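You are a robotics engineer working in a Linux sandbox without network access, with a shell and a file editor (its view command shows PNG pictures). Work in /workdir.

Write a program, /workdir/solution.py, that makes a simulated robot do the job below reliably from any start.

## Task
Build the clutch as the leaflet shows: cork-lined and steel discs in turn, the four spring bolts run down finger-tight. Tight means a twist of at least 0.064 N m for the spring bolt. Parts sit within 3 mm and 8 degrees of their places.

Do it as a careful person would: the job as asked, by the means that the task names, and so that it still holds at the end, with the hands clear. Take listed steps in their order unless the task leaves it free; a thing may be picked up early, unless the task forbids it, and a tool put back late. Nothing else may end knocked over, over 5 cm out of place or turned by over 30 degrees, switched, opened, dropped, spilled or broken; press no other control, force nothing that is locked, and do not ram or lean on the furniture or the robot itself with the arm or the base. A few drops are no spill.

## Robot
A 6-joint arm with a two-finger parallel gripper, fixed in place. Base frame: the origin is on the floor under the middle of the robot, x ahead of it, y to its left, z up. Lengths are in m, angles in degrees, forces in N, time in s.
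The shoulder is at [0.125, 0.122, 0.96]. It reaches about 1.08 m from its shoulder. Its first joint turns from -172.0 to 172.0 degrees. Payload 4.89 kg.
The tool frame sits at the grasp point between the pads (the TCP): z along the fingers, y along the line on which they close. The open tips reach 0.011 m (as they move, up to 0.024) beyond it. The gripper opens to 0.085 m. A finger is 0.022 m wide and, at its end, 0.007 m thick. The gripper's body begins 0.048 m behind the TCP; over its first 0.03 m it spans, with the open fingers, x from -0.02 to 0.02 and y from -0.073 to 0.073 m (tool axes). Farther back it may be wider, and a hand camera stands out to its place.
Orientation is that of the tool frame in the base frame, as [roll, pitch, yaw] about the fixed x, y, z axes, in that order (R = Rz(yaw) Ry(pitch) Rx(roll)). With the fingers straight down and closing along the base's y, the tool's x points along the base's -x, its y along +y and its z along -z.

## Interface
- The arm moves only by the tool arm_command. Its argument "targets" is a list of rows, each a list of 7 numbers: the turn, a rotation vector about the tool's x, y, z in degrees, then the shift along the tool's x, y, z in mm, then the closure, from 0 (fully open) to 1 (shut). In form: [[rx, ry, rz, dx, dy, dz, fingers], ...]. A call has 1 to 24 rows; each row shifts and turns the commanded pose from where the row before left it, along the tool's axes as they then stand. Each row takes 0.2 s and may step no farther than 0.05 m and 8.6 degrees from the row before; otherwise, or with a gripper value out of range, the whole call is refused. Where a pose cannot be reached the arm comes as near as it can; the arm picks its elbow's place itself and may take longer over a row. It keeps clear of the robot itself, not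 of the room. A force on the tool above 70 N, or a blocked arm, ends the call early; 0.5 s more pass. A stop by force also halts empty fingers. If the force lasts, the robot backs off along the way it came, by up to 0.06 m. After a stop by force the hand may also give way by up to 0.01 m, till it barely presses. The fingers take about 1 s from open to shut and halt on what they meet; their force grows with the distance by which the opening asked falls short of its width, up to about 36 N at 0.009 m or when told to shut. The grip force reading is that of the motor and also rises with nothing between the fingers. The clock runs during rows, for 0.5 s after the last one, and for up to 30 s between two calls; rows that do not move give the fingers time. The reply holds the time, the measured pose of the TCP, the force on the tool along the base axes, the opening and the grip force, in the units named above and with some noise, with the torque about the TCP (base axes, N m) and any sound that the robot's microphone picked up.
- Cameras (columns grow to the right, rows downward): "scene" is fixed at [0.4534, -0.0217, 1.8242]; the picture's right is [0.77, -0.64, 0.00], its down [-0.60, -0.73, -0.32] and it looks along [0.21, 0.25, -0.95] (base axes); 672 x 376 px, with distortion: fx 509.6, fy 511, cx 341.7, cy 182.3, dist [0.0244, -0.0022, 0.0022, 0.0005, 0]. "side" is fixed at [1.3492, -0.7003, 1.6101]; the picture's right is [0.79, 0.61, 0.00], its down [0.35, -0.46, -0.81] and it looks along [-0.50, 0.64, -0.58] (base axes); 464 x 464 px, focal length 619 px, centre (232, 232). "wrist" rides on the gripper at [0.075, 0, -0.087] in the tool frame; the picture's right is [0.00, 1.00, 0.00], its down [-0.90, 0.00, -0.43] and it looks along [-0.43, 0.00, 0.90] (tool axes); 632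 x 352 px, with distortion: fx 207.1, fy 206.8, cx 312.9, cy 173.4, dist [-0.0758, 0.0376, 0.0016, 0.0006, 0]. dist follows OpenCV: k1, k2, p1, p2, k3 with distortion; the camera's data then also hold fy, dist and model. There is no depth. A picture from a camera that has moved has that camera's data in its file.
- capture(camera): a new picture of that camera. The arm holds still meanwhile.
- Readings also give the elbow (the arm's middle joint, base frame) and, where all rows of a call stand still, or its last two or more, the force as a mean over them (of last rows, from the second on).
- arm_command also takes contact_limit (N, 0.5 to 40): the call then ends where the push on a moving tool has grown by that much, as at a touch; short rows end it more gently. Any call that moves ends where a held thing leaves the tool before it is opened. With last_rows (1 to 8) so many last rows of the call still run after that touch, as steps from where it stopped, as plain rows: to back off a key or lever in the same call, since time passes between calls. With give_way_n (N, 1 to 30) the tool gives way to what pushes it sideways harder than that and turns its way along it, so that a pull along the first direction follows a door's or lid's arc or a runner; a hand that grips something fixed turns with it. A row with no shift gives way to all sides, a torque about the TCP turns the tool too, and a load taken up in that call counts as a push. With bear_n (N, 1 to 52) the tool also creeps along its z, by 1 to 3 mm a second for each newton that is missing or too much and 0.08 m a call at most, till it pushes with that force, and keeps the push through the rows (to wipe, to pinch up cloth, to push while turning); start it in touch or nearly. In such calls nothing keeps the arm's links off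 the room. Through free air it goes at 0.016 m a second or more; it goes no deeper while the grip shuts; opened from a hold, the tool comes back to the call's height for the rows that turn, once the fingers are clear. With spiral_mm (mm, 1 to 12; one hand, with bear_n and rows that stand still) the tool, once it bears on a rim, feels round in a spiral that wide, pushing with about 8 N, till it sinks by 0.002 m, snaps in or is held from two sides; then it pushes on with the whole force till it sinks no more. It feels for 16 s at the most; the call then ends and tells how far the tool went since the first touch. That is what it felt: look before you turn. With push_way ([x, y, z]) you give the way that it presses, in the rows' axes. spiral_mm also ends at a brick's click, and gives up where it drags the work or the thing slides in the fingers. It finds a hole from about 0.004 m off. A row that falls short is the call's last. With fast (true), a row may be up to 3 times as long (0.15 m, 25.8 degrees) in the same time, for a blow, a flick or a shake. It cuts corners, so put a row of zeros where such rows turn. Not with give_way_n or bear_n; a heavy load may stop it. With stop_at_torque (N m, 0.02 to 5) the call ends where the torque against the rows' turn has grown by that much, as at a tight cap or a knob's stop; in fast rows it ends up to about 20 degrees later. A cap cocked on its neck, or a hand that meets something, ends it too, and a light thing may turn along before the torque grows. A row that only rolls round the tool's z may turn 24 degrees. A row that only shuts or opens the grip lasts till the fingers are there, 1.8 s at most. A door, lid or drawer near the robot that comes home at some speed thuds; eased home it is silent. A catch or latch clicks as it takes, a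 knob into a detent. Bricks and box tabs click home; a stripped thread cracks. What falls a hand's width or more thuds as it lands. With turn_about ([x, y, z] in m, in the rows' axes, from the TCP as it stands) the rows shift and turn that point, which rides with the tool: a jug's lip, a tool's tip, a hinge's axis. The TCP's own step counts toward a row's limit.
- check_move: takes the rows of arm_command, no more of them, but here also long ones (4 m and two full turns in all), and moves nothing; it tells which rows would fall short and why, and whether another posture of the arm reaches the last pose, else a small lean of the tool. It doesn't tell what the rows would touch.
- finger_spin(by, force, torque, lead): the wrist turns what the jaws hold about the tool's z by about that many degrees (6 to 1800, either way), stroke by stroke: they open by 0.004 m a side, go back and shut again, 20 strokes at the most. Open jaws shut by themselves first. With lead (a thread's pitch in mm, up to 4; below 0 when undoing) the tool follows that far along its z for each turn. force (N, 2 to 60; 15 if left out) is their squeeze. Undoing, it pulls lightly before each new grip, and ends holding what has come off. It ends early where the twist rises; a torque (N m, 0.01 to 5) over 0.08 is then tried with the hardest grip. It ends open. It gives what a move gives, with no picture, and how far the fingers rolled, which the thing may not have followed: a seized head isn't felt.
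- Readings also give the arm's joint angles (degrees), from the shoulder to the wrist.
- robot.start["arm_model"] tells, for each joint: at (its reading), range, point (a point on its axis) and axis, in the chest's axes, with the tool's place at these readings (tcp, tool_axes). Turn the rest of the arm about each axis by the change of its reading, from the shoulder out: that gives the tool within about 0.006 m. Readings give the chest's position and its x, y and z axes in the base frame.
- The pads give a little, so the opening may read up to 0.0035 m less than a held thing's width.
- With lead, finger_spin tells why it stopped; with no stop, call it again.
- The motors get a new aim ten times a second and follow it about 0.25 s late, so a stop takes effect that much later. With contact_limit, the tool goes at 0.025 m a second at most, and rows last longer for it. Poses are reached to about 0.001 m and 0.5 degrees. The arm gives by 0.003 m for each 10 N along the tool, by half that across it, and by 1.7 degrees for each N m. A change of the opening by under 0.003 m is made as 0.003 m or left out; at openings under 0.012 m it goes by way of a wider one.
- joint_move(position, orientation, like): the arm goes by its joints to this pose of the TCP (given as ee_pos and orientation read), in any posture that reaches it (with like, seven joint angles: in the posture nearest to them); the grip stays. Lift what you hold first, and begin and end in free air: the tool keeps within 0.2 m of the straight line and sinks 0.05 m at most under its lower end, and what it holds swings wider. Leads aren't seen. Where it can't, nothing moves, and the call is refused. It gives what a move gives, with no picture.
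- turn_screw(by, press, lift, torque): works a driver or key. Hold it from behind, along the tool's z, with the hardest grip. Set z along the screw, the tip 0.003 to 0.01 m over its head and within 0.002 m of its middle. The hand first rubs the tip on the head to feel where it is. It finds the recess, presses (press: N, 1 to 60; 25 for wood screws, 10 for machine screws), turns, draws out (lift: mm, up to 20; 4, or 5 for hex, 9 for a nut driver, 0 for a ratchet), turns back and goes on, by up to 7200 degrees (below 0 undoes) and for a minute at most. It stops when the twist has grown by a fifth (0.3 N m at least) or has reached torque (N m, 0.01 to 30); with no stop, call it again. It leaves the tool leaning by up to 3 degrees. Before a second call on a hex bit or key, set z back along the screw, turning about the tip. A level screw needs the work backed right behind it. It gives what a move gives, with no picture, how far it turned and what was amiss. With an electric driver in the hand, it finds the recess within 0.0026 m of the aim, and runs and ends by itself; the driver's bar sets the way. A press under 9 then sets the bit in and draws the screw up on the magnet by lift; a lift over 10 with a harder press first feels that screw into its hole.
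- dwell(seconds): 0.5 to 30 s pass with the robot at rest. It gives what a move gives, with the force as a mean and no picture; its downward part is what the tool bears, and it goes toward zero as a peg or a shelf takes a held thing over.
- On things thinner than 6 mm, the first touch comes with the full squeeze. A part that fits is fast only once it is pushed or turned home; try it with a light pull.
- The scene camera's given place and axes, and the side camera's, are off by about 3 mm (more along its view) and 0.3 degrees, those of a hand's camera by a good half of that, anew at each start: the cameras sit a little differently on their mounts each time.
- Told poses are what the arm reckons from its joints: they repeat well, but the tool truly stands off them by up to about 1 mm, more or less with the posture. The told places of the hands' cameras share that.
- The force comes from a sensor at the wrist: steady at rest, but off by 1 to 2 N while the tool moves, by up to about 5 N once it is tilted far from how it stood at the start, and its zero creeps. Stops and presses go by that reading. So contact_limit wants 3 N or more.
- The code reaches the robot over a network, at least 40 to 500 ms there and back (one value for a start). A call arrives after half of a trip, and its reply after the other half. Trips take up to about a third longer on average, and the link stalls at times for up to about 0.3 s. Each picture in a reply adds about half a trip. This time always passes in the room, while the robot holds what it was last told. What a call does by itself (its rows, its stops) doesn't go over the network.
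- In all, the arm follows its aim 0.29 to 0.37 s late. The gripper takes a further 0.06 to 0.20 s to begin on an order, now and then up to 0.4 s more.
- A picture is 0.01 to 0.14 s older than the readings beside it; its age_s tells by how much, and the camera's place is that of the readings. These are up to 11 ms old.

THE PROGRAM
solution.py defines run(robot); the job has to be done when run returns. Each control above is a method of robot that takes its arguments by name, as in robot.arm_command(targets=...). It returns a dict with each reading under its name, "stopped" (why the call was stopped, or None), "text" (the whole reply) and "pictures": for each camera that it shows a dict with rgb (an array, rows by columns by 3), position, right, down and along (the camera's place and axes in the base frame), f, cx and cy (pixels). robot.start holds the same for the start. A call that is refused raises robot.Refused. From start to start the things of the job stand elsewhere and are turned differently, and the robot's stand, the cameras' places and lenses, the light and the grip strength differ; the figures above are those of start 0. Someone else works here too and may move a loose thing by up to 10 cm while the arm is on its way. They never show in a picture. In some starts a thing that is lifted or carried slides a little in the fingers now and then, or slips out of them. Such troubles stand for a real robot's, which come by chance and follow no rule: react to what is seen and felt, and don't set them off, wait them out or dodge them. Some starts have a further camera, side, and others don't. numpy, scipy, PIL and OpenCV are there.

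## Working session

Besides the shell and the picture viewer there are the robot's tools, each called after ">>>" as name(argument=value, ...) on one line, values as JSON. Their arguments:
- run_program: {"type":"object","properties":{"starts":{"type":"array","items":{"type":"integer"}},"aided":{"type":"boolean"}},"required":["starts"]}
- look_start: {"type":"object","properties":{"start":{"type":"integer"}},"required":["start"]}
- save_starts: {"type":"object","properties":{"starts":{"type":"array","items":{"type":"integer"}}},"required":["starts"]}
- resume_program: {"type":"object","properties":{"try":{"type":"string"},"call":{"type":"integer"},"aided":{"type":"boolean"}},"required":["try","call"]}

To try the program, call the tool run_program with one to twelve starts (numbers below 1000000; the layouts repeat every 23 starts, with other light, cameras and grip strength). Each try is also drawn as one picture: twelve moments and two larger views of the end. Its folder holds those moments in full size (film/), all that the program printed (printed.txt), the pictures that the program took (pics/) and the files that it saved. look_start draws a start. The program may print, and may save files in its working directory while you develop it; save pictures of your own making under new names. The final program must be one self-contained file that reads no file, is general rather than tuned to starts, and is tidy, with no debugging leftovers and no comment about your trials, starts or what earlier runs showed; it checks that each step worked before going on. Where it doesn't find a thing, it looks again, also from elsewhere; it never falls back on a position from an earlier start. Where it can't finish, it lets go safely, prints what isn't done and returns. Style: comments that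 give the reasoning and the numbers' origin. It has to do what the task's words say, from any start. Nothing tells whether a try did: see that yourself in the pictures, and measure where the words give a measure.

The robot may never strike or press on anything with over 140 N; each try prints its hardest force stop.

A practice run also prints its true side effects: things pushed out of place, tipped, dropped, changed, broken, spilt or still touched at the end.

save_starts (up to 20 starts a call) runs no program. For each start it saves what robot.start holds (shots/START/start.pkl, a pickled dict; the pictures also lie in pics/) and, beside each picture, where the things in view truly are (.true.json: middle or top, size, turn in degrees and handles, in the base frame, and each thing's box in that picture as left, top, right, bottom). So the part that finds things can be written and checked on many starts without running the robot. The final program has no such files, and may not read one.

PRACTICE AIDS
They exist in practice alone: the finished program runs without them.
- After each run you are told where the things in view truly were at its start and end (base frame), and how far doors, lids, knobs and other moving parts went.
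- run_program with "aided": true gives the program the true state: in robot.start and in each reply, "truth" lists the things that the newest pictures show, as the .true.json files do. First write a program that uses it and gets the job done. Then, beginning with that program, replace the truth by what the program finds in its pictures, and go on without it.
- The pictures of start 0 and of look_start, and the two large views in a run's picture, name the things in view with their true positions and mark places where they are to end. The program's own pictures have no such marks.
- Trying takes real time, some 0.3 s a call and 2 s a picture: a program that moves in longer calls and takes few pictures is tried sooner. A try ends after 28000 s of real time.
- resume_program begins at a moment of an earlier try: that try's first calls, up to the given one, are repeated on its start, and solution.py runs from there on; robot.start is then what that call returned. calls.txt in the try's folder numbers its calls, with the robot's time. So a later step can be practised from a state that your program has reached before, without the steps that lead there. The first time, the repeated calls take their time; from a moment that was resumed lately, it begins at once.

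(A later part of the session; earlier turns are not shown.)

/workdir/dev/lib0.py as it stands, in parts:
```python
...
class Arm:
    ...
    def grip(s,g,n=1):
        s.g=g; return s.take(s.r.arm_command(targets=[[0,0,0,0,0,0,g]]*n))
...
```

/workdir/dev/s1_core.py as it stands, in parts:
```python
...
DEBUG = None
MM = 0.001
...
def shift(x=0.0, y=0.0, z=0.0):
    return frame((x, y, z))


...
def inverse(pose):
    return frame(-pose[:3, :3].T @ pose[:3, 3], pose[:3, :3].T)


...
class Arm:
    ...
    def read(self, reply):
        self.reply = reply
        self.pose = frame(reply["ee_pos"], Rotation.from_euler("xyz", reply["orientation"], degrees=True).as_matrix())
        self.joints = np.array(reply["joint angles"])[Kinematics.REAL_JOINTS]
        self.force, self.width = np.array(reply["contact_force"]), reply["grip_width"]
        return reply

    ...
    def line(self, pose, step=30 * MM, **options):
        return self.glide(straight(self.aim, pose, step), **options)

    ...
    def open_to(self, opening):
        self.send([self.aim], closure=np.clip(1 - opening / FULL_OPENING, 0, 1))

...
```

```bash
cd /workdir/dev; cat s8_handle.py; cat x_base.py x_small.py x_disc.py
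```

```text
# ---------------------------------------------------------------- taking and placing small parts

def pads_at(point, width):
    """The tool pose at which the middle of the pads' front edge is at this frame's origin, fingers along its -z."""
    return point @ downward((0, 0, 0), 0) @ shift(z=-tip_reach(width))


def sideways(pose, goal):
    return np.linalg.norm((pose - goal)[:2, 3])


class Handler(Surveyor):
    """Picks small parts up, sets them down and puts them into or onto something."""

    def __init__(self, robot):
        super().__init__(robot)
        self.held = None  # the part in the fingers, with its pose in the tool frame

    def close_views(self, point, solids):
        """One picture from above and two aslant, from sides on which nothing is in the way."""
        views, yaws = [self.look(point, 0.16, self.toward_robot(point), 5, leeway=180)], []
        for turned in sorted(range(-180, 180, 20), key=lambda angle: abs(abs(angle) - 50)):
            yaw = self.toward_robot(point) + turned
            sight = point + np.outer(np.arange(0.012, 0.16, 0.004), np.cos(np.radians(35)) * UP + np.sin(np.radians(35)) * heading(yaw))
            free = clearance(np.column_stack([sight, np.zeros(len(sight))]), solids) > 3 * MM
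            if free and len(yaws) < 2 and all(abs(wrap(yaw - other)) > 70 for other in yaws):
                views.append(self.look(point, 0.16, yaw, 35, leeway=0))
                yaws += [] if views[-1] is None else [yaw]
        return [view for view in views if view is not None]

    def inspect(self, thing):
        """Measures the thing's pose from close by; tells whether it is still there."""
        views = self.close_views(thing.middle, self.solids(but=thing))
        behind = [solid for solid in self.basket() + self.surroundings() if solid.bounds[1][2] > thing.middle[2] + 5 * MM]
        views = [view.without([solid for solid in behind if self.hides(solid, view, thing.middle)]) for view in views]
        if not views:
            return False
        seen = self.recognise(thing.part, views, thing.middle, 14 * MM, count=150, rounds=12)
        each = [thing.part.evidence(seen.pose[None], [view], [thing.part.images(view, self.kit)])[0] for view in views]
        if DEBUG: DEBUG('inspect', thing.part.name, np.round(each, 2), (apply(inverse(self.kit), seen.middle) * 1000).round(1), round(seen.pose[2, 2], 2))
        thing.pose = seen.pose
        return seen.match > 0.27 and min(each) > 0.1

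    @staticmethod
    def hides(solid, view, point):
        return solid.distance(np.linspace(point + 15 * MM * unit(view.position - point), view.position, 60)).min() < 8 * MM

    def find(self, part):
        """A loose part of this kind, measured from close by. Things get moved and dropped, so the list may be stale."""
        for aside in (0, 60, -60, None):
            candidates = [thing for thing in self.loose if thing.part is part]
            candidates.sort(key=lambda thing: (-thing.match < -0.99, clearance(np.r_[thing.middle + 5 * MM * UP, 0][None], self.solids(but=thing))))
            if candidates and (self.inspect(candidates[-1]) or self.inspect(candidates[-1])):
                return candidates[-1]
            if aside is not None:
                self.take_stock(self.overview(aside))
        raise GiveUp(f"no {part.name} is to be found")

    def roomiest(self, grasps, thing, usable=lambda grasp: True):
        """The first of these (tool pose, width) that leaves the fingers 5 mm of room, else the best; with its opening."""
        floor = apply(thing.pose, thing.part.surface)[:, 2].min()
        solids = [solid for solid in self.solids(but=thing) if solid.bounds[1][2] > floor + 2 * MM]
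        best = (0.5 * MM, None)
        for tool, width in grasps:
            if lowest_tip(tool, width) < floor + 0.8 * MM or self.kinematics.solve(tool) is None:
                continue
            for gap in (4 * MM, 2 * MM):
                way = [tool, tool @ shift(z=-0.015), tool @ shift(z=-0.035), moved(tool, 0.025 * UP)]
                room = min(self.room(way, width + 2 * gap, solids), gap + 1 * MM)
                if room > best[0] + 0.2 * MM and usable(tool):
                    best = room, (tool, width, width + 2 * gap)
            if best[0] > 4.7 * MM:
                break
        return best[1]

    def head_grasps(self, thing):
        """Grasps on the part's last step with the pads upright, those nearest to its axis first."""
        part, poses = thing.part, [thing.pose]
        if part.reversible and not thing.upright:
            poses.append(thing.pose @ shift(z=part.length) @ turn(EY, 180))
        yaws = np.arange(0, 360, (part.period or 15) if thing.upright else 180)
        for lean in range(0, 31, 10) if thing.upright else range(10, 51, 5):
            slope = np.tan(np.radians(lean))
            for higher in (0, 1 * MM, 2 * MM):
                grasps = [(pose, pads_at(pose @ turn(UP, yaw) @ shift(z=part.grip + 7.5 * MM * slope) @ turn(EY, way * lean), part.width))
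                          for pose in poses for yaw in yaws for way in ((1, -1) if lean else (1,))]
                grasps = [(pose, moved(tool, higher * UP), joints) for pose, tool in grasps if (joints := self.kinematics.solve(tool)) is not None]
                for pose, tool, _ in sorted(grasps, key=lambda grasp: abs(grasp[2][5] - self.arm.joints[5])):
                    yield tool, part.width

    def take(self, thing, tool, width, opening):
        """Closes the fingers on the thing and lifts it; tells whether they hold it."""
        arm, start = self.arm, tool @ shift(z=-0.035)
        arm.open_to(opening)
        self.travel(start)
        arm.settle(start, lambda pose: np.abs((inverse(tool) @ pose @ shift(z=0.035))[:2, 3]).max(), 0.5 * MM)
        view = self.capture(with_hand=True)
        there = thing.part.evidence(thing.pose[None], [view], [thing.part.images(view, self.kit)])[0]
        stopped = arm.line(tool, step=6 * MM, contact_limit=4)
        if not stopped:
            arm.open_to(0)
        if DEBUG: DEBUG('take', thing.part.name, 'there', round(there, 2), stopped, 'width', round(width * 1000, 1), arm.width, 'err', (as_six(inverse(tool) @ arm.pose) * 1000).round(1))
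        if stopped or not -4.5 * MM < arm.width - width < 2 * MM:
            arm.open_to(opening)
            arm.line(start, step=8 * MM)
            return False
        hold = inverse(arm.pose) @ thing.pose
        if thing.part.reversible and hold[2, 2] > 0:
            hold = hold @ shift(z=thing.part.length) @ turn(EY, 180)
        if abs(hold[1, 2]) < 0.3:  # the pads have centred it and turned its axis parallel to themselves
            hold = frame_zx(hold[:3, 3] * (1, 0, 1), hold[:3, 2] * (1, 0, 1), hold[:3, 0])
        self.loose.remove(thing)
        self.held, arm.holding = Thing(thing.part, hold), True
        points = apply(hold, thing.part.surface[::3])
        self.load = np.column_stack([points, np.full(len(points), 1 * MM)])
        arm.line(moved(arm.aim, 0.025 * UP), step=8 * MM)
        self.check_grip()
        return True

    def let_go(self, gap=4 * MM, back=0.035):
        arm = self.arm
        arm.open_to(arm.width + 2 * gap + 1 * MM)
        self.forget_load()
        arm.line(arm.aim @ shift(z=-back), step=8 * MM)

    def forget_load(self):
        self.held, self.load, self.arm.holding = None, NO_LOAD, False

    def recover(self):
        """After a slip: draws the fingers clear of wherever the part has come to rest."""
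        self.forget_load()
        self.arm.line(self.raised(self.arm.aim, max(self.arm.aim[2, 3] + 0.03, self.bench + 0.19)), step=15 * MM, contact_limit=15)

    def placing(self, poses, hold, width, lift):
        """The tool pose that brings a part held so to one of these poses, with room for the opened fingers."""
        tools = [pose @ inverse(hold) for pose in poses]
        tools = [tool for tool in tools if self.kinematics.solve(moved(tool, lift * UP)) is not None]
        for margin in (5 * MM, 1 * MM):
            tool = self.easiest(tools, width + 9 * MM, margin)
            if tool is not None:
                return tool
        return None

    def press_down(self, force, rows=2, **options):
        return self.arm.send([self.arm.aim] * rows, bear_n=force, push_way=(-self.arm.aim[2, :3]).tolist(), **options)

    def insert(self, goal, depth):
        """Lowers the held part onto or into its seat, which it enters by `depth`; returns how far short it stays."""
        arm, above = self.arm, moved(goal, (depth + 6 * MM) * UP)
        self.travel(above, 12 * MM)
        tip = self.held.pose
        arm.settle(above, lambda pose: sideways(pose @ tip, goal @ tip), 0.3 * MM)
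        self.capture(with_hand=True)
        stopped = arm.line(moved(goal, -4 * MM * UP), step=3 * MM, contact_limit=4)
        self.check_grip()
        short = arm.pose[2, 3] - goal[2, 3]
        if DEBUG: DEBUG('insert', self.held.part.name, stopped, (((arm.pose @ tip - goal @ tip)[:3, 3]) * 1000).round(1), arm.force)
        self.capture(with_hand=True)
        if short > 2.5 * MM:
            stopped = self.press_down(10, spiral_mm=3)
            arm.anchor()
            if DEBUG: DEBUG(' spiral', stopped, (((arm.pose @ tip - goal @ tip)[:3, 3]) * 1000).round(1), arm.force, arm.reply['text'].split('\n')[0][:200])
            self.capture(with_hand=True)
        self.check_grip()
        return arm.pose[2, 3] - goal[2, 3]

    def free_spots(self, near):
        """Places on the bare bench with 5 cm of room all round, the nearest first."""
        points = Patch(self.kit, 0.5, 0.25, 0.03).points.reshape(-1, 3)
        room = np.min([solid.distance(points + 4 * MM * UP) for solid in self.solids()] + [-self.top.distance(points)], axis=0)
        points = points[(room > 0.05) & (np.linalg.norm(points - self.kinematics.shoulder, axis=1) < 0.9)]
        return points[np.argsort(np.linalg.norm(points - near, axis=1))]

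    def bring_out(self, thing):
        """Lays a part that cannot be taken by its head where, and so that, it can."""
        part = thing.part
        rest = part.rests()[1]
        loose, self.loose = self.loose, [other for other in self.loose if other is not thing]
        places = (Thing(part, level(spot, self.toward_robot(spot) + turned) @ rest)
                  for spot in self.free_spots(thing.middle) for turned in (0, 45, -45, 90, -90))
        place = next((place for place in places if all(
            self.roomiest(itertools.islice(self.head_grasps(trial), 12), trial) for trial in
            (Thing(part, level(place.middle, 0) @ turn(UP, off) @ inverse(level(place.middle, 0)) @ place.pose) for off in (0, -25, 25)))), None)
        self.loose = loose
        if place is None:
            raise GiveUp(f"there is no free place to lay the {part.name} on")
        low, high, radius = part.steps[np.argmax(part.steps[:, 2])]
        grasps = [(pads_at(level(apply(thing.pose, (0, 0, (low + high) / 2)), azimuth(thing.pose[:3, 2]) + yaw)
                           @ turn(EY, lean if yaw == 0 else -lean) @ shift(z=-2.8 * MM), 2 * radius), 2 * radius)
                  for lean in (20, 15, 25, 10, 0) for yaw in (0, 180)]

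        def laying(tool):
            for less in (0, 4, 50):
                pose = moved(part.resting(place.pose @ turn(EY, less), self.bench), 0.5 * MM * UP)
                goal = pose @ inverse(thing.pose) @ tool
                if lowest_tip(goal, 2 * radius) > self.bench + 0.8 * MM and self.room([goal, moved(goal, 0.025 * UP)], 0.03, self.solids(but=thing)) > 3 * MM:
                    return pose
            return None

        grasp = self.roomiest(grasps, thing, lambda tool: laying(tool) is not None)
        if grasp is None:
            raise GiveUp(f"the fingers have no room at the {part.name}")
        pose = laying(grasp[0])
        if self.take(thing, *grasp):
            goal = pose @ inverse(self.held.pose)
            self.travel(moved(goal, 0.02 * UP), 12 * MM)
            self.arm.line(goal, step=4 * MM, contact_limit=4)
            self.let_go()
            self.loose.append(place)


import pickle, inspect, os
class Log:
    def __init__(s, robot):
        s.r = robot; s.start = robot.start; s.Refused = robot.Refused; s.n = 0; s.tag = ''; s.truth = robot.start.get('truth', []); s.last = robot.start; s.now = robot.start['time']
    def capture(s, camera):
        r = s.r.capture(camera=camera); s.n += 1; s.truth = [dict(t, tilt=min(t['tilt'], 180 - t['tilt']), flipped=t['tilt'] > 90) for t in r.get('truth', [])]
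        names = [f.function for f in inspect.stack()[1:7] if f.function not in ('capture', '<listcomp>', '<genexpr>')]
        p = dict(r['pictures'][camera]); p['truth'] = s.truth; p['who'] = names; p['tag'] = s.tag; p['width'] = s.last['grip_width']
        p['ee'] = (s.last['ee_pos'], s.last['orientation']); p['camera'] = camera
        if getattr(s, 'job', None) is not None: p['mount'] = s.job.mount; p['kit'] = s.job.kit; p['extra'] = s.__dict__.get('extra'); p['fix'] = {k: getattr(s.job, k, None) for k in ('rack', 'block', 'leaflet')}
        pickle.dump(p, open(f'c{s.n:03d}_{s.tag}.pkl', 'wb'))
        return r
    def __getattr__(s, k):
        f = getattr(s.r, k)
        def g(**a):
            r = f(**a); s.last = r; s.now = r['time']
            open('calls.log', 'a').write(f"{r['time']:.1f} {s.tag} {k} {({x: y for x, y in a.items() if x != 'targets'})} rows {len(a.get('targets', []))} | " + r['text'].replace('\n', '; ') + '\n')
            return r
        return g
def restore(robot, d, cls):
    import glob
    L=Log(robot); m=L.job=cls(L); p=pickle.load(open(sorted(glob.glob(f'/workdir/runs/{d}/c*.pkl'))[-1],'rb'))
    m.kit=p['kit']; m.mount=p['mount']; m.bench=m.kit[2,3]; m.__dict__.update(p['fix'])
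    m.top=Solid(m.kit@shift(-.116,.15,-1),.584,.345,2)
    if robot.start['grip_force']>20: m.arm.closure=1.0
    np.set_printoptions(suppress=True,precision=2)
    return L,m,m.arm
def truths(L,m,*names):
    return [(t['name'][:5],(apply(inverse(m.kit),t['centre'])*1000).round(1).tolist(),t['tilt'],round(t['yaw']-azimuth(m.kit[:3,0]))) for t in L.truth if any(n in t['name'] for n in names)]
def save_state(L,m,n):
    parts={k:v for k,v in globals().items() if isinstance(v,Part)}; nm={v:k for k,v in parts.items()}
    S={k:v for k,v in m.__dict__.items() if k in('kit','mount','bench','rack','block','leaflet','racked')}
    S['top']=(m.top.pose,*m.top.half,m.top.height); S['wanted']={nm[p]:c for p,c in m.wanted.items()}
    for k in ('loose','fitted'): S[k]=[(nm[t.part],t.pose,t.match) for t in getattr(m,k)]
    if hasattr(m,'first'): S['first']=m.first
    S['n']=n; S['time']=L.now; S['closure']=m.arm.closure; S['aim']=m.arm.aim; S['ee']=L.last['ee_pos']
    pickle.dump(S,open(f'state{n}.pkl','wb')); open('states.txt','a').write(f'{n} {L.now}\n')
def begin(robot,cls):
    import glob
    L=Log(robot); m=L.job=cls(L); np.set_printoptions(suppress=True,precision=2)
    if robot.start['time']<1:
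        L.tag='find'; m.survey(); return L,m,m.arm,0
    for f in sorted(glob.glob('/workdir/runs/*/state[0-9]*.pkl'))[::-1]:
        S=pickle.load(open(f,'rb'))
        if abs(S['time']-robot.start['time'])<.3 and np.abs(np.subtract(S['ee'],robot.start.get('ee_pos',S['ee']))).max()<.001: break
    else: raise SystemExit('no state')
    d=os.path.dirname(f); first=S.pop('first',d)
    m.first_views=[]; m.first=first
    for g in sorted(glob.glob(first+'/c*_find.pkl')):
        p=pickle.load(open(g,'rb'))
        if 'overview' in p['who']: V=View(p,p['mount']); V.blank_hand(p['width']); m.first_views.append(V)
    G=globals(); m.top=Solid(*S.pop('top')); m.wanted={G[k]:c for k,c in S.pop('wanted').items()}
    for k in ('loose','fitted'): setattr(m,k,[Thing(G[p],q,r) for p,q,r in S.pop(k)])
    m.arm.closure=S.pop('closure'); m.arm.aim=S.pop('aim'); m.__dict__.update(S)
    return L,m,m.arm,S['n']

def run(robot):
    global DEBUG
    out=open('out.txt','w',buffering=1); DEBUG=lambda *a: print(*a,file=out)
    np.set_printoptions(suppress=True,precision=2)
    try: go(robot)
    except (GiveUp,Lost) as e: print('END',repr(e))
def tr(L,m,name):
    m.capture('scene')
    for t in L.truth:
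        q=apply(inverse(m.kit),t['centre'])*1000
        if name in t['name'] and np.hypot(*q[:2])<60: DEBUG('  truth',t['name'],q.round(1),t['tilt'],round(t['yaw']-azimuth(m.kit[:3,0])))
def stand(L,m,thing,hole):
    a=m.arm; P=thing.part
    def seats(p): return [level(p-P.steps[0,1]*UP,y) for y in range(0,360,15)]
    p=apply(m.block,hole)
    g=m.roomiest(m.head_grasps(thing),thing,lambda tool:m.placing(seats(p),inverse(tool)@thing.pose,P.width,.025) is not None)
    if g is None: return m.bring_out(thing)
    V=m.look(p,.15,m.toward_robot(p),3,leeway=180); p,sc=find_bore(V,p,5*MM,radius=3*MM,rim=7*MM); DEBUG('hole',sc,apply(inverse(m.kit),p)*1000)
    if not m.take(thing,*g): return
    goal=m.placing(seats(p),m.held.pose,P.width,.025)
    short=m.insert(goal,P.steps[0,1]); m.let_go()
    m.loose.append(Thing(P,seats(p)[0])); return m.loose[-1]
def go(robot):
    L,m,a,first=begin(robot,Handler); kit=m.kit
    jobs=[(PUSH_PIECE,(0,0,SHAFT_TOP-.0155),.0155),(BEARING,(0,0,.066),.004),(PLATE,(0,0,.0575),.025)]+[(SPRING,(x,y,.0625),.02) for x,y,_ in POSTS]+[(BOLT,(x,y,POST_TOP-.004),.011) for x,y,_ in POSTS]
    for n,(P,seat,depth) in enumerate(jobs):
        if n<first: continue
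        save_state(L,m,n)
        L.tag=f"{P.name.split()[-1]}{n}"; DEBUG('==',L.tag,L.n)
        seats=[kit@level(seat,y) for y in range(0,360,P.period or 15)]
        for attempt in range(5):
            try:
                t=m.find(P)
                if not t.upright:
                    t=stand(L,m,t,BLOCK_HOLES[4 if P is PUSH_PIECE else 2])
                    if t is None: continue
                g=m.roomiest(m.head_grasps(t),t,lambda tool:m.placing(seats,inverse(tool)@t.pose,P.width,.03) is not None)
                if g is None: raise GiveUp('no grasp')
                if not m.take(t,*g): continue
                goal=m.placing(seats,m.held.pose,P.width,.03)
                short=m.insert(goal,depth); pose=a.pose@m.held.pose
                if P is BOLT:
                    a.holding=False; m.load=NO_LOAD
                    for k in range(8):
                        r=a.read(L.finger_spin(by=1800,torque=0.1,lead=0.8)); a.anchor(); a.closure=1-a.width/FULL_OPENING
                        DEBUG(' spin',(apply(inverse(kit),a.pose[:3,3])*1000).round(1),r['stopped'],r['text'].split('\n')[0][:250])
                        if r['stopped']: break
                    a.line(a.aim@shift(z=-.035))
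                else: m.let_go()
                if P is BEARING:
                    a.open_to(.013); G=m.easiest([pads_at(kit@level((0,0,.075),y),.013) for y in (0,90,180,270)],.013,1*MM)
                    m.travel(moved(G,.01*UP),5*MM); a.line(G,step=4*MM,contact_limit=4); m.press_down(45,rows=12); a.anchor(); DEBUG('pressed',(a.pose[2,3]-G[2,3])*1000+75,a.force)
                    a.line(moved(a.aim,.04*UP)); pose=kit@shift(z=.0585)
                m.fitted.append(Thing(P,pose)); m.wanted[P]-=1; tr(L,m,P.name.split()[-1])
                break
            except Lost:
                DEBUG('LOST',a.reply['text'][:100]); m.held,m.load,a.holding=None,NO_LOAD,False
        else: raise GiveUp('attempts')
    m.look(apply(kit,(0,0,.08)),.17,azimuth(-kit[:3,1]),40)

def run(robot):
    global DEBUG
    out=open('out.txt','w',buffering=1); DEBUG=lambda *a: print(*a,file=out)
    try: go(robot)
    except (GiveUp,Lost) as e: DEBUG('END',repr(e))
class X(DiscLayer):
    def note(m,tag):
        L=m.robot
        t=[t for t in L.truth if t['name']==m.kind.name and t['tilt']<60]
        if t:
            t=max(t,key=lambda t:t['centre'][2]); DEBUG('   T',(apply(inverse(m.kit),t['centre'])*1000).round(1),t['tilt'],round(t['yaw']-azimuth(m.kit[:3,0])))
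def go(robot):
    L,m,a,first=begin(robot,X)
    m.kind=kind=CORK if len([s for s in m.racked if s<=0])<5 else STEEL
    if kind is STEEL: PACK[0]=STEEL
    P=m.find_stray(kind); g=m.take_disc(kind,P)
    if g: m.lay_in(kind,g); m.seat(0)
```

```bash
cd /workdir/dev; cat s9_discs.py; cat build.sh out.sh calls.py common.py show.py x_drop.py
```

```text
# ---------------------------------------------------------------- laying the discs into the basket

class DiscGrip:
    """A way to hold a disc: the tool's pose in a frame at the disc's middle, whose x points away from the hand."""

    def __init__(self, kind, by_faces, roll=0):
        self.by_faces = by_faces
        if by_faces:  # between two tabs, the tips reaching in to the lining's inner edge
            self.angles, self.width, self.opening = kind.plain, kind.thickness, 16 * MM
            self.tool = frame_zx((-69 * MM, 0, 0), EX, EY)
        else:  # across the ring at a tab or tooth; the flat inner pad bridges the curve
            self.angles, self.width = np.arange(0, 360, kind.period), kind.reach - kind.inner + 1 * MM
            self.opening = self.width + 8 * MM
            self.tool = pads_at(level((self.width / 2 - kind.reach, 0, -kind.thickness / 2), 90 + roll), self.width)

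    def frames(self, pose):
        return [pose @ turn(UP, angle) @ turn(EX, flip) for angle in self.angles for flip in (0, 180)]


class DiscLayer(Handler):
    """Carries the discs from the rack into the basket and sees each one onto its seat."""

    def in_slot(self, kind, slot):
        """The pose of the disc in this slot, seen from the rack's open end; None if the slot is empty."""
        guess = self.rack @ shift(slot * RACK_PITCH, 0, RACK_CENTRE) @ turn(EY, -90) @ turn(UP, kind.plain[0])
        outward = azimuth(self.rack[:3, 0] * (1 if kind is STEEL else -1))
        views = [self.look(guess[:3, 3] + 15 * MM * UP, 0.19, outward + side, 42) for side in (-25, 25)]
        views = [view for view in views if view is not None]
        if not views:
            return None

        def leaning(poses):
            return 0.3 * np.abs(poses[:, 2, 2]) + 5 * np.abs(poses[:, 2, 3] - guess[2, 3])

        pose, match = kind.fit(views, guess, (1 * MM, 3 * MM, 4 * MM, 2, 1, kind.period / 3), None, leaning, self.bench + RACK_TOP)
        off = as_six(inverse(guess) @ pose)
        if DEBUG: DEBUG('rack', slot, round(float(match), 2), (off * [1e3, 1e3, 1e3, 57, 57, 57]).round(1))
        if match < 0.15 or np.linalg.norm(off[:3]) > 12 * MM:
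            return None
        self.rack = moved(self.rack, (pose - guess)[:3, 3] * (1, 1, 0) / 2)
        spin = wrap(np.degrees(off[5]), kind.period)  # the fit is good to 2 degrees, the rack holds a disc truer than that
        return pose @ turn(UP, -spin) if abs(spin) < 3 else pose

    def find_stray(self, kind):
        """Searches the bench for a disc that was not there at first, and measures its pose from close by."""
        for aside in (0, 60, -60):
            self.arm.open_to(FULL_OPENING)
            views, fits = self.overview(aside), []
            for guess, strength in kind.candidates(views, self.first_views, self.kit):
                seeing = self.nearest_seeing(views, guess[:3, 3], 4)
                if seeing and np.linalg.norm(apply(inverse(self.kit), guess[:3, 3]) - (0, 0, 0.045)) > 15 * MM:
                    pose, match = kind.fit(seeing, guess, (4 * MM, 4 * MM, 4 * MM, 6, 6, kind.period / 2), count=240)
                    fits.append((match + 0.3 * strength, pose))
            match, pose = max(fits, key=lambda fit: fit[0], default=(0, None))
            if DEBUG: DEBUG('stray', np.round([fit[0] for fit in fits], 2))
            if match > 0.17:
                self.loose.append(Thing(kind, pose))
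                yaw = azimuth(pose[:3, 2] * np.sign(pose[2, 2])) if tilt_of(pose) > 20 else self.toward_robot(pose[:3, 3])
                close = [self.look(pose[:3, 3], 0.19, yaw + side, 30, leeway=40) for side in (-70, 0, 70)]
                views = [view for view in close if view is not None] or self.nearest_seeing(views, pose[:3, 3], 4)
                self.loose.pop()
                pose, match = kind.fit(views, pose, (2 * MM, 2 * MM, 2 * MM, 2, 2, kind.period / 3))
                if DEBUG: DEBUG(' close', round(float(match), 2), (apply(inverse(self.kit), pose[:3, 3]) * 1000).round(1), round(tilt_of(pose)))
                if match > 0.12:
                    return pose
        raise GiveUp(f"a {kind.name} has gone astray and is not to be found")

    def disc_grasps(self, kind, pose):
        """Grips with their frames: those with room first, and of these the ones by the faces and nearest to the plumb line."""
        solids, found = self.solids(), []
        for grip in (DiscGrip(kind, True), DiscGrip(kind, False), DiscGrip(kind, False, 180)):
            for disc in grip.frames(pose):
                tool = disc @ grip.tool
                joints = self.kinematics.solve(tool)
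                if joints is not None and tool[2, 2] < 0.1:
                    room = self.room([tool @ shift(z=-back) for back in (2.5 * MM, 0.015, 0.035)], grip.opening, solids)
                    turning = abs(joints[5] - self.arm.joints[5]) / 3600
                    found += [(min(room / (3 * MM), 1) + 0.5 * (grip.by_faces - tool[2, 2]) - turning, grip, disc)] if room > 0.5 * MM else []
        return [entry[1:] for entry in sorted(found, key=lambda entry: -entry[0])]

    def take_disc(self, kind, pose, skip=0):
        """Grips the disc and lifts it clear; returns the grip, or None if the fingers missed it."""
        arm = self.arm
        grasps = self.disc_grasps(kind, pose)
        if not grasps:
            raise GiveUp(f"the fingers have no room at a {kind.name}")
        grip, disc = grasps[skip % len(grasps)]
        tool, self.loose = disc @ grip.tool, self.loose + [Thing(kind, pose)]
        start = tool @ shift(z=-0.035)
        arm.open_to(grip.opening)
        self.travel(start)
        self.loose.pop()
        arm.settle(start, lambda now: np.abs((inverse(start) @ now)[:2, 3] * (1, 0.5)).max(), 0.4 * MM)
        arm.line(tool @ shift(z=0 if grip.by_faces else 2 * MM), step=6 * MM, contact_limit=4)
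        off = (inverse(tool) @ arm.pose)[:3, 3]
        if off[2] > -3 * MM:
            arm.open_to(0)
        if DEBUG: DEBUG('take', grip.by_faces, round(tool[2, 2], 2), arm.width, (off * 1000).round(1))
        if not max(grip.width - 3.5 * MM, 1 * MM) < arm.width < grip.width + 2 * MM:
            arm.open_to(grip.opening)
            arm.line(start, step=8 * MM)
            return None
        self.held, arm.holding = Thing(kind, inverse(grip.tool @ frame(off * (1, 0, 1)))), True
        self.load = place_spheres(self.held.pose, kind.spheres())
        ways = [UP, -tool[:3, 2], unit(UP - 0.99 * pose[2, 2] * pose[:3, 2]), pose[:3, 2] * np.sign(pose[2, 2])]
        spheres, solids = place_spheres(arm.pose, self.load), self.solids()
        way = max(ways, key=lambda way: 2 * MM * way[2] + sum(
            min(clearance(spheres + np.r_[way * far, 0], solids), 5 * MM) for far in (0.015, 0.03, 0.045)))
        arm.line(moved(arm.aim, 0.045 * way), step=10 * MM, contact_limit=15)
        self.check_grip()
        return grip

    def lay_in(self, kind, grip):
        """Dips the disc's far side between hub and wall, which lines it up, and lets it go.

        At a slope of 15 degrees, and no less, the lower finger clears the wall.
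        """
        arm, hold = self.arm, self.held.pose
        discs = [self.kit @ turn(UP, angle) @ shift(1 * MM, 0, 64 * MM) @ turn(EY, 15) @ turn(EX, flip)
                 for angle in grip.angles for flip in (0, 180)]
        solids = self.solids(but=self.basket) + self.posts()
        tools = [disc @ inverse(hold) for disc in discs]
        tools = [tool for tool in tools if tool[2, 2] < 0 and self.room([tool], grip.opening, solids) > (10 if grip.by_faces else 2) * MM]
        goal = self.easiest([moved(tool, 0.04 * UP) for tool in tools], grip.opening, 0, solids)
        if goal is None:
            raise GiveUp(f"the hand has no room to lay a {kind.name} in")
        self.travel(goal, 12 * MM)
        above, goal = moved(goal, -0.022 * UP), moved(goal, -0.04 * UP)
        arm.line(above)
        arm.settle(above, lambda pose: sideways(pose @ hold, goal @ hold), 0.6 * MM)
        self.check_grip()
        arm.line(goal, step=1.5 * MM, contact_limit=4)
        self.check_grip()
        if DEBUG: DEBUG('dip', round(azimuth(self.kit[:3, :3].T @ (goal @ hold)[:3, 0])), round((arm.pose - goal)[2, 3] * 1000, 1))
        if grip.by_faces:
            self.forget_load()
            arm.send([moved(arm.aim, 1 * MM * UP), moved(arm.aim, 2 * MM * UP)], closure=1 - 13 * MM / FULL_OPENING)
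            arm.line(arm.aim @ shift(z=-0.021), step=3 * MM)
            arm.line(moved(arm.aim @ shift(z=-0.02), 0.04 * UP))
        else:
            self.let_go()

    def press_rim(self, pose, seat):
        """Presses a slanting disc's high side down, one finger between hub and wall and the other outside the basket.

        With its pad's face at a radius of 57.5 mm the finger just clears both the wall and the splines.
        """
        arm, opening, toward = self.arm, 18 * MM, azimuth(-pose[:3, 2] * np.sign(pose[2, 2]))
        tip = apply(self.kit, (57.5 * MM + opening / 2) * heading(toward) + (seat + 8 * MM) * UP)
        tools = [pads_at(level(tip, azimuth(self.kit[:3, 0]) + toward + side), opening) for side in (-90, 90)]
        goal = self.easiest(tools, opening, 3 * MM, self.solids(but=self.basket))
        if goal is None:
            raise GiveUp("the hand has no room to press a disc down")
        arm.open_to(opening)
        above = moved(goal, (0.08 - seat) * UP)
        self.travel(above, 10 * MM)
        arm.settle(above, lambda now: sideways(now, goal), 0.4 * MM)
        arm.line(goal, step=2 * MM, contact_limit=12)
        if DEBUG: DEBUG('press', round(toward), round((arm.pose - goal)[2, 3] * 1000, 1))
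        arm.line(above, step=10 * MM)

    def shuffle(self, kind, pose):
        """Slides and turns a disc that lies on top with both fingertips, till its tabs or teeth find their slots."""
        arm = self.arm
        spin = wrap(azimuth(pose[:3, 0]), kind.period)
        top = self.kit @ frame(pose[:3, 3] + kind.thickness / 2 * UP)
        tools = [pads_at(top @ turn(UP, azimuth(pose[:3, 3]) + side), FULL_OPENING) for side in (0, 180, 30, -30, 150, -150)]
        tools = [tool for tool in tools if self.kinematics.solve(tool, margin=8 + abs(spin)) is not None]
        tool = self.easiest(tools, FULL_OPENING, 3 * MM, self.solids(but=self.basket))
        if tool is None:
            raise GiveUp("the hand has no room to slide a disc")
        self.travel(moved(tool, 0.03 * UP), 10 * MM)
        if arm.line(moved(tool, -3 * MM * UP), step=2 * MM, contact_limit=4):
            pressing = inverse(top) @ moved(arm.aim, -2 * MM * UP)  # the arm's give turns 2 mm into some 6 N
            centred = self.kit @ shift(z=pose[2, 3] + kind.thickness / 2) @ turn(UP, -spin)
            way = straight(top, centred, 1.5 * MM, 1.5)
            way += [centred @ frame(step) @ turn(UP, twist) for twist in (2, -2, 0) for step in circle(1.5 * MM, 6)]
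            arm.send([top @ pressing] + [step @ pressing for step in way], contact_limit=20)
        if DEBUG: DEBUG('shuffle', round(spin, 1), arm.reply['stopped'], round((arm.pose - tool)[2, 3] * 1000, 1), arm.force)
        arm.line(moved(arm.aim, 0.035 * UP), step=10 * MM)

    def see_basket(self, index):
        self.arm.open_to(FULL_OPENING)
        middle, front = apply(self.kit, (0, 0, HUB_TOP)), azimuth(-self.kit[:3, 1])
        views = []
        for distance, side, slant in ((0.16, 0, 0), (0.17, 90, 25)):
            views += filter(None, [self.look(middle, distance, front + side, slant, leeway=90)])
            pose, seated = disc_in_basket(views, self.kit, index) if views else (None, False)
            if seated:
                break
        if DEBUG: DEBUG('see', seated, *([] if pose is None else [(pose[:3, 3] * 1000).round(1), round(tilt_of(pose)), round(azimuth(-pose[:3, 2] * np.sign(pose[2, 2])))]))
        if DEBUG: self.note(None)
        return pose, seated

    def seat(self, index):
        """Works a disc that is on the basket down to its seat; returns whether it is there, and else its pose if seen."""
        for _ in range(9):
            pose, seated = self.see_basket(index)
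            if seated or pose is None or np.linalg.norm(pose[:2, 3]) > 15 * MM:
                break
            if tilt_of(pose) < 7 and pose[2, 3] > HUB_TOP - 2 * MM:
                self.shuffle(PACK[index], pose)
            else:
                self.press_rim(pose, seat_height(index))
        return seated, None if pose is None else self.kit @ pose

    def lay_disc(self, index):
        kind, pose, misses = PACK[index], None, 0
        slot = (min if kind is CORK else max)((slot for slot in self.racked if (slot > 0) == (kind is STEEL)), default=None)
        for _ in range(8):
            if pose is None and slot is not None:  # a disc that slips early drops back into its slot
                self.racked.add(slot)
                pose = self.in_slot(kind, slot)
                self.racked.remove(slot)
            pose = self.find_stray(kind) if pose is None else pose
            try:
                grip = self.take_disc(kind, pose, misses)
                if grip is None:
                    pose, misses = None, misses + 1
                    continue
                self.lay_in(kind, grip)
            except Lost:
                if DEBUG: DEBUG('LOST')
                self.recover()
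            seated, pose = self.seat(index)
            if seated:
                return
        raise GiveUp(f"the {kind.name} will not go onto its seat")
#!/bin/bash
cd /workdir/dev; cat s[0-9]*_*.py "$@" > ../solution.py; python3 -m py_compile ../solution.py && wc -l ../solution.py
#!/bin/bash
for d in /workdir/runs/$1*; do echo "#### $(basename $d)"; tail -n +${2:-1} $d/out.txt | sed -E 's/stopped in row [0-9]+: //; s/the force on the tool changed by as much as was asked/TOUCH/; s/; the commanded pose (now lies on the row.s line, as far along as the tool got|is now the measured one)//; s/ +/ /g' | cut -c1-${3:-170}; done
import sys
d='/workdir/runs/'+sys.argv[1]; C=[l.split() for l in open(d+'/calls.txt')]
for l in open(d+'/states.txt'):
    n,t=l.split(); print(n,[c[0] for c in C if len(c)>3 and c[3]!='capture' and abs(float(c[1])-float(t))<.06],end='; ')
print()
import glob,pickle,json,sys,time,os
for f in sorted(glob.glob('/workdir/dev/s[0-9]*_*.py')): exec(compile(open(f).read(),f,'exec'))
from truth import things,bench
np.set_printoptions(precision=4,suppress=True,linewidth=160)
def load(f): return pickle.load(open(f,'rb'))
def pic(run,n,cam='wrist'):
    d=glob.glob(f'/workdir/runs/{run}*')[0] if not os.path.isdir(str(run)) else run
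    p=json.load(open(f'{d}/pics/{n:03d}_{cam}.json')); p['rgb']=cv2.imread(f'{d}/pics/{n:03d}_{cam}.png')[:,:,::-1]; return p
def tile(ims,cols,out='/workdir/v/a.png'):
    ims=[np.clip(np.nan_to_num(i),0,255).astype(np.uint8) for i in ims]
    ims=[np.dstack([i]*3) if i.ndim==2 else i[:,:,::-1] for i in ims]
    h=max(i.shape[0] for i in ims); w=max(i.shape[1] for i in ims)
    ims=[cv2.copyMakeBorder(np.ascontiguousarray(i),0,h-i.shape[0]+2,0,w-i.shape[1]+2,0) for i in ims]
    while len(ims)%cols: ims.append(ims[0]*0)
    cv2.imwrite(out,np.vstack([np.hstack(ims[i:i+cols]) for i in range(0,len(ims),cols)]))
def label(im,t):
    im=np.ascontiguousarray(np.clip(np.nan_to_num(im),0,255).astype(np.uint8)); cv2.putText(im,str(t),(3,14),0,0.45,(255,255,0),1); return im
def view(f,blank=True):
    p=load(f); V=View(p,p['mount'] if p['camera']=='wrist' else np.eye(4)); V.p=p; V.kit=p['kit']; V.name=f[-26:]
    if p['camera']=='wrist' and blank: V.blank_hand(p['width'])
    return V
def draw(V,pts,col=(255,0,0),im=None,sc=1):
    for x,y in (V.project(pts).reshape(-1,2)+0.5)*sc-0.5: cv2.circle(im,(int(round(x)),int(round(y))),1 if sc>1.5 else 0,col,-1)
def crop(V,centre,half,sc,pts=[]):
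    im=cv2.resize(np.nan_to_num(V.rgb,nan=255).astype(np.uint8),None,fx=sc,fy=sc,interpolation=cv2.INTER_CUBIC)
    for p,c in pts: draw(V,p,c,im,sc)
    x,y=((V.project(np.array(centre))+0.5)*sc).astype(int); h=int(half*sc)
    im=cv2.copyMakeBorder(im,h,h,h,h,0); x=np.clip(x,0,im.shape[1]-2*h); y=np.clip(y,0,im.shape[0]-2*h)
    return im[y:y+2*h,x:x+2*h]
import warnings; warnings.simplefilter('ignore')
def offline(d,cls=None):
    m=(cls or Surveyor).__new__(cls or Surveyor); p=load(sorted(glob.glob(d+'/c*.pkl'))[-1])
    m.kit=p['kit']; m.mount=p['mount']; m.bench=m.kit[2,3]; m.__dict__.update(p['fix']); m.racked=set(range(-4,5)); m.loose=[]; m.fitted=[]
    m.wanted={PLATE: 1, BEARING: 1, SPRING: 4, BOLT: 4, PUSH_PIECE: 1}; return m
import sys,pickle,cv2,numpy as np
def load(f): return pickle.load(open(f,'rb'))
if __name__=='__main__':
    out=sys.argv[1]; sc=float(sys.argv[2]); cols=int(sys.argv[3]); ims=[]
    for f in sys.argv[4:]:
        crop=None
        if ':' in f: f,c=f.split(':'); crop=list(map(int,c.split(',')))
        im=load(f)['rgb'][:,:,::-1] if f.endswith('pkl') else cv2.imread(f)
        if crop: im=im[crop[1]:crop[3],crop[0]:crop[2]]
        im=cv2.resize(im,None,fx=sc,fy=sc,interpolation=cv2.INTER_CUBIC if sc>1 else cv2.INTER_AREA)
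        cv2.putText(im,f.split('/')[-1],(3,14),0,0.5,(0,255,255),1); ims.append(im)
    h=max(i.shape[0] for i in ims); w=max(i.shape[1] for i in ims)
    ims=[cv2.copyMakeBorder(i,0,h-i.shape[0],0,w-i.shape[1],0) for i in ims]
    while len(ims)%cols: ims.append(ims[0]*0)
    cv2.imwrite(out,np.vstack([np.hstack(ims[i:i+cols]) for i in range(0,len(ims),cols)]))

def run(robot):
    global DEBUG
    out=open('out.txt','w',buffering=1); DEBUG=lambda *a: print(*a,file=out)
    L,m,a,first=begin(robot,DiscLayer); kit=m.kit
    rnd=np.random.default_rng(int(abs(kit[0,3])*1e5))
    for i in range(2):
        kind=[CORK,STEEL][(i+int(kit[1,3]*1e4))%2]; L.tag=f'd{i}'
        P=m.in_rack(kind); m.take_from_rack(kind,P); hold=m.held.pose
        discs=[kit@turn(UP,angle)@shift(0,0,.104)@turn(EY,15)@turn(EX,flip) for angle in kind.plain for flip in (0,180)]
        goal=m.easiest([d@inverse(hold) for d in discs],.013,.01,m.solids(but=m.basket))
        way=m.plan(a.aim,goal,.015); k=int(len(way)*rnd.uniform(.15,1.05))
        a.glide(way[:k]); DEBUG(kind.name,'drop at',k,len(way),(apply(inverse(kit),(a.pose@hold)[:3,3])*1000).round(),round(tilt_of(a.pose@hold)))
        a.open_to(.013); m.held,m.load,a.holding=None,NO_LOAD,False; L.dwell(seconds=2); a.line(moved(a.aim@shift(z=-.03),.05*UP))
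        a.open_to(FULL_OPENING); save_state(L,m,i); L.tag=f'o{i}'; m.overview(); m.capture('scene')
        DEBUG(truths(L,m,kind.name))
        if i==0: break
```

View /workdir/start0/pics/000_scene.png

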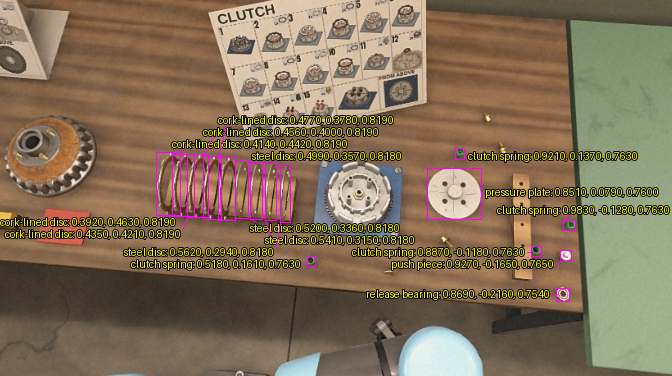

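```bash
cd /workdir/runs; ls | tail -30; cat 021*/out.txt | cut -c1-260 | head -70
```

```text
014_start22
014_start5
014_start9
015_start0
015_start14
016_start0
016_start14
017_start0
018_start0
019_start0
020_start0
020_start14
021_start14
022_start14
023_start1
023_start12
023_start2
023_start20
024_start0
024_start10
024_start13
024_start3
024_start4
024_start6
024_start7
024_start8
025_start10
026_start3
027_start7
028_start13
== bolt7 0
inspect spring bolt [0.42 0.4  0.34] [146.8 -77.1  10. ] -0.32
take spring bolt there 0.38 None width 18.0 0.0188 err [-0.2  0.2 -0.5  5.1 -0.  -0.4]
inspect spring bolt [0.45 0.35 0.45] [152.1 -90.2   7.4] 0.38
hole 0.90807563 [345.27 -29.3   22.  ]
take spring bolt there 0.43 None width 12.0 0.012 err [-0.4  0.6 -0.2  1.7  0.  -1.1]
insert spring bolt stopped in row 9: the force on the tool changed by as much as was asked; the commanded pose now lies on the row's line, as far along as the tool got [0.  0.3 0.7] [-0.7 -0.4 -0.2]
take spring bolt there 0.38 None width 12.0 0.012 err [ 0.1 -0.1 -0.   1.7 -5.2  0. ]
insert spring bolt stopped in row 7: the force on the tool changed by as much as was asked; the commanded pose now lies on the row's line, as far along as the tool got [0.  0.  1.6] [-0.1  0.3  0.1]
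 spin [ 19.8  19.9 122.4] None time: 484.3
 spin [ 20.3  20.1 120.2] None time: 544.7
 spin [ 20.1  20.  119.8] the twist at the wrist rose to the torque asked for time: 578.6
== bolt8 15
inspect spring bolt [0.33 0.41 0.42] [ 295.2 -174.    10. ] -0.32
take spring bolt there 0.57 None width 18.0 0.0188 err [ 0.2 -0.2 -0.3 -3.4 -1.7 -4.6]
inspect spring bolt [0.4  0.35 0.45] [ 273.  -119.9    7.4] 0.38
hole 0.91875666 [345.42 -29.41  22.  ]
take spring bolt there 0.4 None width 12.0 0.012 err [ 0.8  0.2  0.  -1.5 -1.7  1. ]
insert spring bolt stopped in row 9: the force on the tool changed by as much as was asked; the commanded pose now lies on the row's line, as far along as the tool got [ 0.4 -0.3  0.7] [-0.6  0.1 -0.5]
take spring bolt there 0.4 None width 12.0 0.012 err [ 0.3 -0.1  0.2  0.  -3.5  0. ]
insert spring bolt stopped in row 7: the force on the tool changed by as much as was asked; the commanded pose now lies on the row's line, as far along as the tool got [-0.3 -0.   1.6] [-0.3  0.5 -0.2]
 spin [-19.5  19.5 122.3] None time: 745.4
 spin [-19.5  19.9 120. ] None time: 805.8
 spin [-19.6  20.1 119.6] the twist at the wrist rose to the torque asked for time: 839.3
== bolt9 30
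inspect spring bolt [0.39 0.42 0.53] [288.6 -31.3  10. ] -0.32
take spring bolt there 0.5 None width 18.0 0.0188 err [-0.  -0.5 -0.2 -0.5 -3.5 -1.3]
inspect spring bolt [0.46 0.45 0.5 ] [268.7 -57.1   7.4] 0.38
hole 0.9167321 [345.43 -29.28  22.  ]
take spring bolt there 0.28 None width 12.0 0.0136 err [-0.9  0.1 -0.9 -1.1  3.5 -4.2]
insert spring bolt stopped in row 9: the force on the tool changed by as much as was asked; the commanded pose now lies on the row's line, as far along as the tool got [ 0.2  0.2 -0.2] [-0.8 -0.3 -0.4]
take spring bolt there 0.42 None width 12.0 0.0136 err [-0.2  0.1 -0.3  1.7 -1.7  5.2]
insert spring bolt stopped in row 8: the force on the tool changed by as much as was asked; the commanded pose now lies on the row's line, as far along as the tool got [0.5 0.2 1.4] [-0.8  0.6  0.2]
 spin [-19.6 -19.5 123.2] None time: 992.5
 spin [-19.5 -19.8 122. ] None time: 1054.0
 spin [-19.4 -19.9 121.8] the twist at the wrist rose to the torque asked for time: 1089.4
== bolt10 45
inspect spring bolt [0.42 0.38 0.41] [ 403.9 -140.9   10. ] -0.32
take spring bolt there 0.38 None width 18.0 0.0188 err [ 0.1 -0.1  0.7  0.9  3.5 -2.4]
inspect spring bolt [0.45 0.41 0.48] [ 270.7 -118.5    7.4] 0.38
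hole 0.9257118 [345.38 -29.17  22.  ]
take spring bolt there 0.45 None width 12.0 0.0136 err [-0.4 -0.3 -0.3  1.1 -0.  -0.6]
insert spring bolt stopped in row 9: the force on the tool changed by as much as was asked; the commanded pose now lies on the row's line, as far along as the tool got [-0.1  0.5  0.1] [ 0.1 -0.1  0.7]
take spring bolt there 0.44 None width 12.0 0.0136 err [ 0.1  0.4 -0.4 -1.7  3.5 -3.5]
insert spring bolt stopped in row 8: the force on the tool changed by as much as was asked; the commanded pose now lies on the row's line, as far along as the tool got [0.3 0.3 1.7] [-0.4  0.4  0.2]
 spin [ 19.7 -19.7 125.3] None time: 1235.8
 spin [ 20.1 -19.  123.4] None time: 1302.0
 spin [ 20.5 -19.7 122. ] the twist at the wrist rose to the torque asked for time: 1352.9
```

```bash
cd /workdir/dev; cat ../runs/028*/out.txt | cut -c1-200; python3 - <<'E'
import re
s=open('s9_discs.py').read()
s=s.replace("""        if off[2] > -3 * MM:
            arm.open_to(0)
""","""        if off[2] > -3 * MM:
            if touched and not grip.by_faces:  # the tips catch so low an edge only while they bear on the bench
                arm.line(arm.aim @ shift(z=2.5 * MM))
                if DEBUG: DEBUG('bear', arm.force, ((inverse(tool) @ arm.pose)[:3, 3] * 1000).round(1))
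            arm.open_to(0)
""").replace("        arm.line(tool @ shift(z=0 if grip.by_faces else 2 * MM), step=6 * MM, contact_limit=4)","        touched = arm.line(tool @ shift(z=0 if grip.by_faces else 3 * MM), step=6 * MM, contact_limit=4)")
open('s9_discs.py','w').write(s)
E
./build.sh x_base.py x_disc.py; ls ../runs/028*/; grep -n "" ../runs/028*/calls.log | cut -c1-260 | tail -12
```

```text
stray [0.57 0.54 0.54 0.56 0.18 0.56]
 close 0.38 [-137.2 -154.9    2.1] 0
take False -1.0 0.0 [-0.1 -0.7  0.9]
1771 ../solution.py
c001_.pkl
c002_.pkl
c003_.pkl
c004_.pkl
c005_.pkl
c006_.pkl
c007_.pkl
c008_.pkl
c009_.pkl
c010_.pkl
c011_.pkl
c012_.pkl
c013_.pkl
calls.log
calls.txt
film
film.png
out.txt
pics
printed.txt
solution.py
11:174.2  arm_command {} rows 6 | time: 174.2; ee_pos: [0.4724, 0.6415, 0.9253]; orientation: [-179.9, 6.3, -135.1]; contact_force: [0.0, 0.0, 0.3]; wrist_torque: [0.0, 0.0, 0.02]; grip_width: 0.0852; grip_force: 0.1; joint angles: [47.2, 37.6, 0.0, 73.5, 117.
12:185.5  arm_command {} rows 15 | time: 185.5; ee_pos: [0.4408, 0.2939, 0.8543]; orientation: [-179.9, 16.4, 147.5]; contact_force: [0.5, 0.0, 0.1]; wrist_torque: [-0.03, 0.06, -0.01]; grip_width: 0.0852; grip_force: 0.1; joint angles: [28.8, 12.8, 0.0, 127.6
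13:189.4  arm_command {} rows 12 | time: 189.4; ee_pos: [0.4411, 0.2954, 0.8543]; orientation: [-179.8, 16.5, -142.4]; contact_force: [0.0, 0.2, 0.6]; wrist_torque: [-0.05, 0.0, 0.01]; grip_width: 0.0852; grip_force: 0.1; joint angles: [19.0, 9.3, 0.0, 135.5, 
14:193.3  arm_command {} rows 12 | time: 193.3; ee_pos: [0.4393, 0.2968, 0.8543]; orientation: [179.9, 16.4, -72.1]; contact_force: [-0.3, 1.1, 0.6]; wrist_torque: [-0.16, -0.04, 0.03]; grip_width: 0.0852; grip_force: 0.1; joint angles: [13.2, 10.6, 0.0, 126.9
15:197.1  arm_command {} rows 1 | time: 197.1; ee_pos: [0.4393, 0.2967, 0.8543]; orientation: [179.9, 16.4, -72.1]; contact_force: [-0.2, 1.4, 0.3]; mean force: [-0.32, 1.08, 0.42]; wrist_torque: [-0.2, -0.02, 0.05]; grip_width: 0.0264; grip_force: 0.1; joint 
16:199.1  arm_command {} rows 5 | time: 199.1; ee_pos: [0.4824, 0.3211, 0.8097]; orientation: [179.7, 0.1, -58.6]; contact_force: [0.2, 0.4, 0.3]; wrist_torque: [-0.08, 0.03, 0.01]; grip_width: 0.0264; grip_force: 0.0; joint angles: [22.6, 22.5, 0.0, 117.5, 13
17:200.4  arm_command {} rows 2 | time: 200.4; ee_pos: [0.482, 0.3206, 0.8095]; orientation: [179.9, -0.1, -58.9]; contact_force: [0.3, 0.3, 0.5]; wrist_torque: [-0.06, 0.05, 0.01]; grip_width: 0.0264; grip_force: 0.0; joint angles: [22.6, 22.4, 0.0, 117.8, 14
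18:201.8  arm_command {} rows 2 | time: 201.8; ee_pos: [0.4829, 0.3209, 0.8095]; orientation: [179.7, 0.0, -58.5]; contact_force: [0.3, 0.4, 0.1]; wrist_torque: [-0.07, 0.04, 0.01]; grip_width: 0.0264; grip_force: 0.0; joint angles: [22.6, 22.5, 0.0, 117.5, 13
19:204.4  arm_command {'contact_limit': 4} rows 7 | time: 204.4; ee_pos: [0.4829, 0.3205, 0.7739]; orientation: [179.7, 0.0, -58.5]; contact_force: [-0.3, 0.3, 0.7]; wrist_torque: [-0.06, -0.01, 0.02]; grip_width: 0.0264; grip_force: 0.0; joint angles: [22.6, 
20:206.3  arm_command {} rows 1 | time: 206.3; ee_pos: [0.4831, 0.3206, 0.7759]; orientation: [179.8, 0.0, -58.5]; contact_force: [-0.4, 0.5, 5.0]; mean force: [-0.34, 0.56, 4.14]; wrist_torque: [-0.06, 0.01, -0.02]; grip_width: 0.0; grip_force: 30.2; joint an
21:208.3  arm_command {} rows 1 | time: 208.3; ee_pos: [0.4831, 0.3206, 0.776]; orientation: [179.7, 0.0, -58.5]; contact_force: [-0.2, 0.7, 0.1]; mean force: [-0.18, 0.63, 0.26]; wrist_torque: [-0.1, -0.02, -0.01]; grip_width: 0.026; grip_force: 0.0; joint an
22:210.2  arm_command {} rows 5 | time: 210.2; ee_pos: [0.4821, 0.3195, 0.8099]; orientation: [179.8, 0.0, -59.0]; contact_force: [-0.1, 0.3, -0.3]; wrist_torque: [-0.05, -0.02, -0.01]; grip_width: 0.026; grip_force: 0.1; joint angles: [22.5, 22.4, 0.0, 117.7,
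```

>>> resume_program(try="024_start13", call=64, aided=true)

```text
start 13: the program ran to its end; ended at 210 s after 34 calls; force stops 0; side effects: none; picture: runs/029_start13/film.png
truly, at the start (base frame, m): cork-lined disc middle [0.357, 0.569, 0.819], turned 45.0 degrees; steel disc middle [0.463, 0.463, 0.818], turned 135.0 degrees; cork-lined disc middle [0.378, 0.548, 0.819], turned 45.0 degrees; steel disc middle [0.484, 0.442, 0.818], turned 135.0 degrees; cork-lined disc middle [0.4, 0.527, 0.819], turned 45.0 degrees; steel disc middle [0.506, 0.421, 0.818], turned 135.0 degrees; cork-lined disc middle [0.421, 0.506, 0.819], turned 45.0 degrees; steel disc middle [0.527, 0.4, 0.818], turned -45.0 degrees; cork-lined disc middle [0.442, 0.484, 0.819], turned 45.0 degrees; push piece middle [0.928, -0.003, 0.765], turned 116.0 degrees; release bearing middle [0.51, 0.261, 0.754], turned 15.0 degrees; pressure plate middle [0.81, 0.226, 0.76], turned -101.0 degrees; clutch spring middle [0.571, 0.119, 0.763], turned 128.0 degrees; clutch spring middle [0.532, 0.342, 0.763], turned -160.0 degrees; clutch spring middle [0.553, 0.224, 0.763], turned -50.0 degrees; clutch spring middle [0.762, 0.03, 0.763], turned -124.0 degrees
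truly, at the end (base frame, m): cork-lined disc middle [0.357, 0.569, 0.819], turned 45.0 degrees; steel disc middle [0.463, 0.463, 0.818], turned 135.0 degrees; cork-lined disc middle [0.378, 0.548, 0.819], turned 45.0 degrees; steel disc middle [0.484, 0.442, 0.818], turned 135.0 degrees; cork-lined disc middle [0.4, 0.527, 0.819], turned 45.0 degrees; steel disc middle [0.506, 0.421, 0.818], turned 135.0 degrees; cork-lined disc middle [0.421, 0.506, 0.819], turned 45.0 degrees; steel disc middle [0.446, 0.299, 0.751], turned 2.0 degrees; cork-lined disc middle [0.442, 0.484, 0.819], turned 45.0 degrees; push piece middle [0.928, -0.003, 0.765], turned 116.0 degrees; release bearing middle [0.492, 0.216, 0.754], turned 15.0 degrees; pressure plate middle [0.81, 0.226, 0.76], turned -101.0 degrees; clutch spring middle [0.571, 0.119, 0.763], turned 128.0 degrees; clutch spring middle [0.532, 0.342, 0.763], turned -160.0 degrees; clutch spring middle [0.553, 0.224, 0.763], turned -50.0 degrees; clutch spring middle [0.762, 0.03, 0.763], turned -124.0 degrees
```

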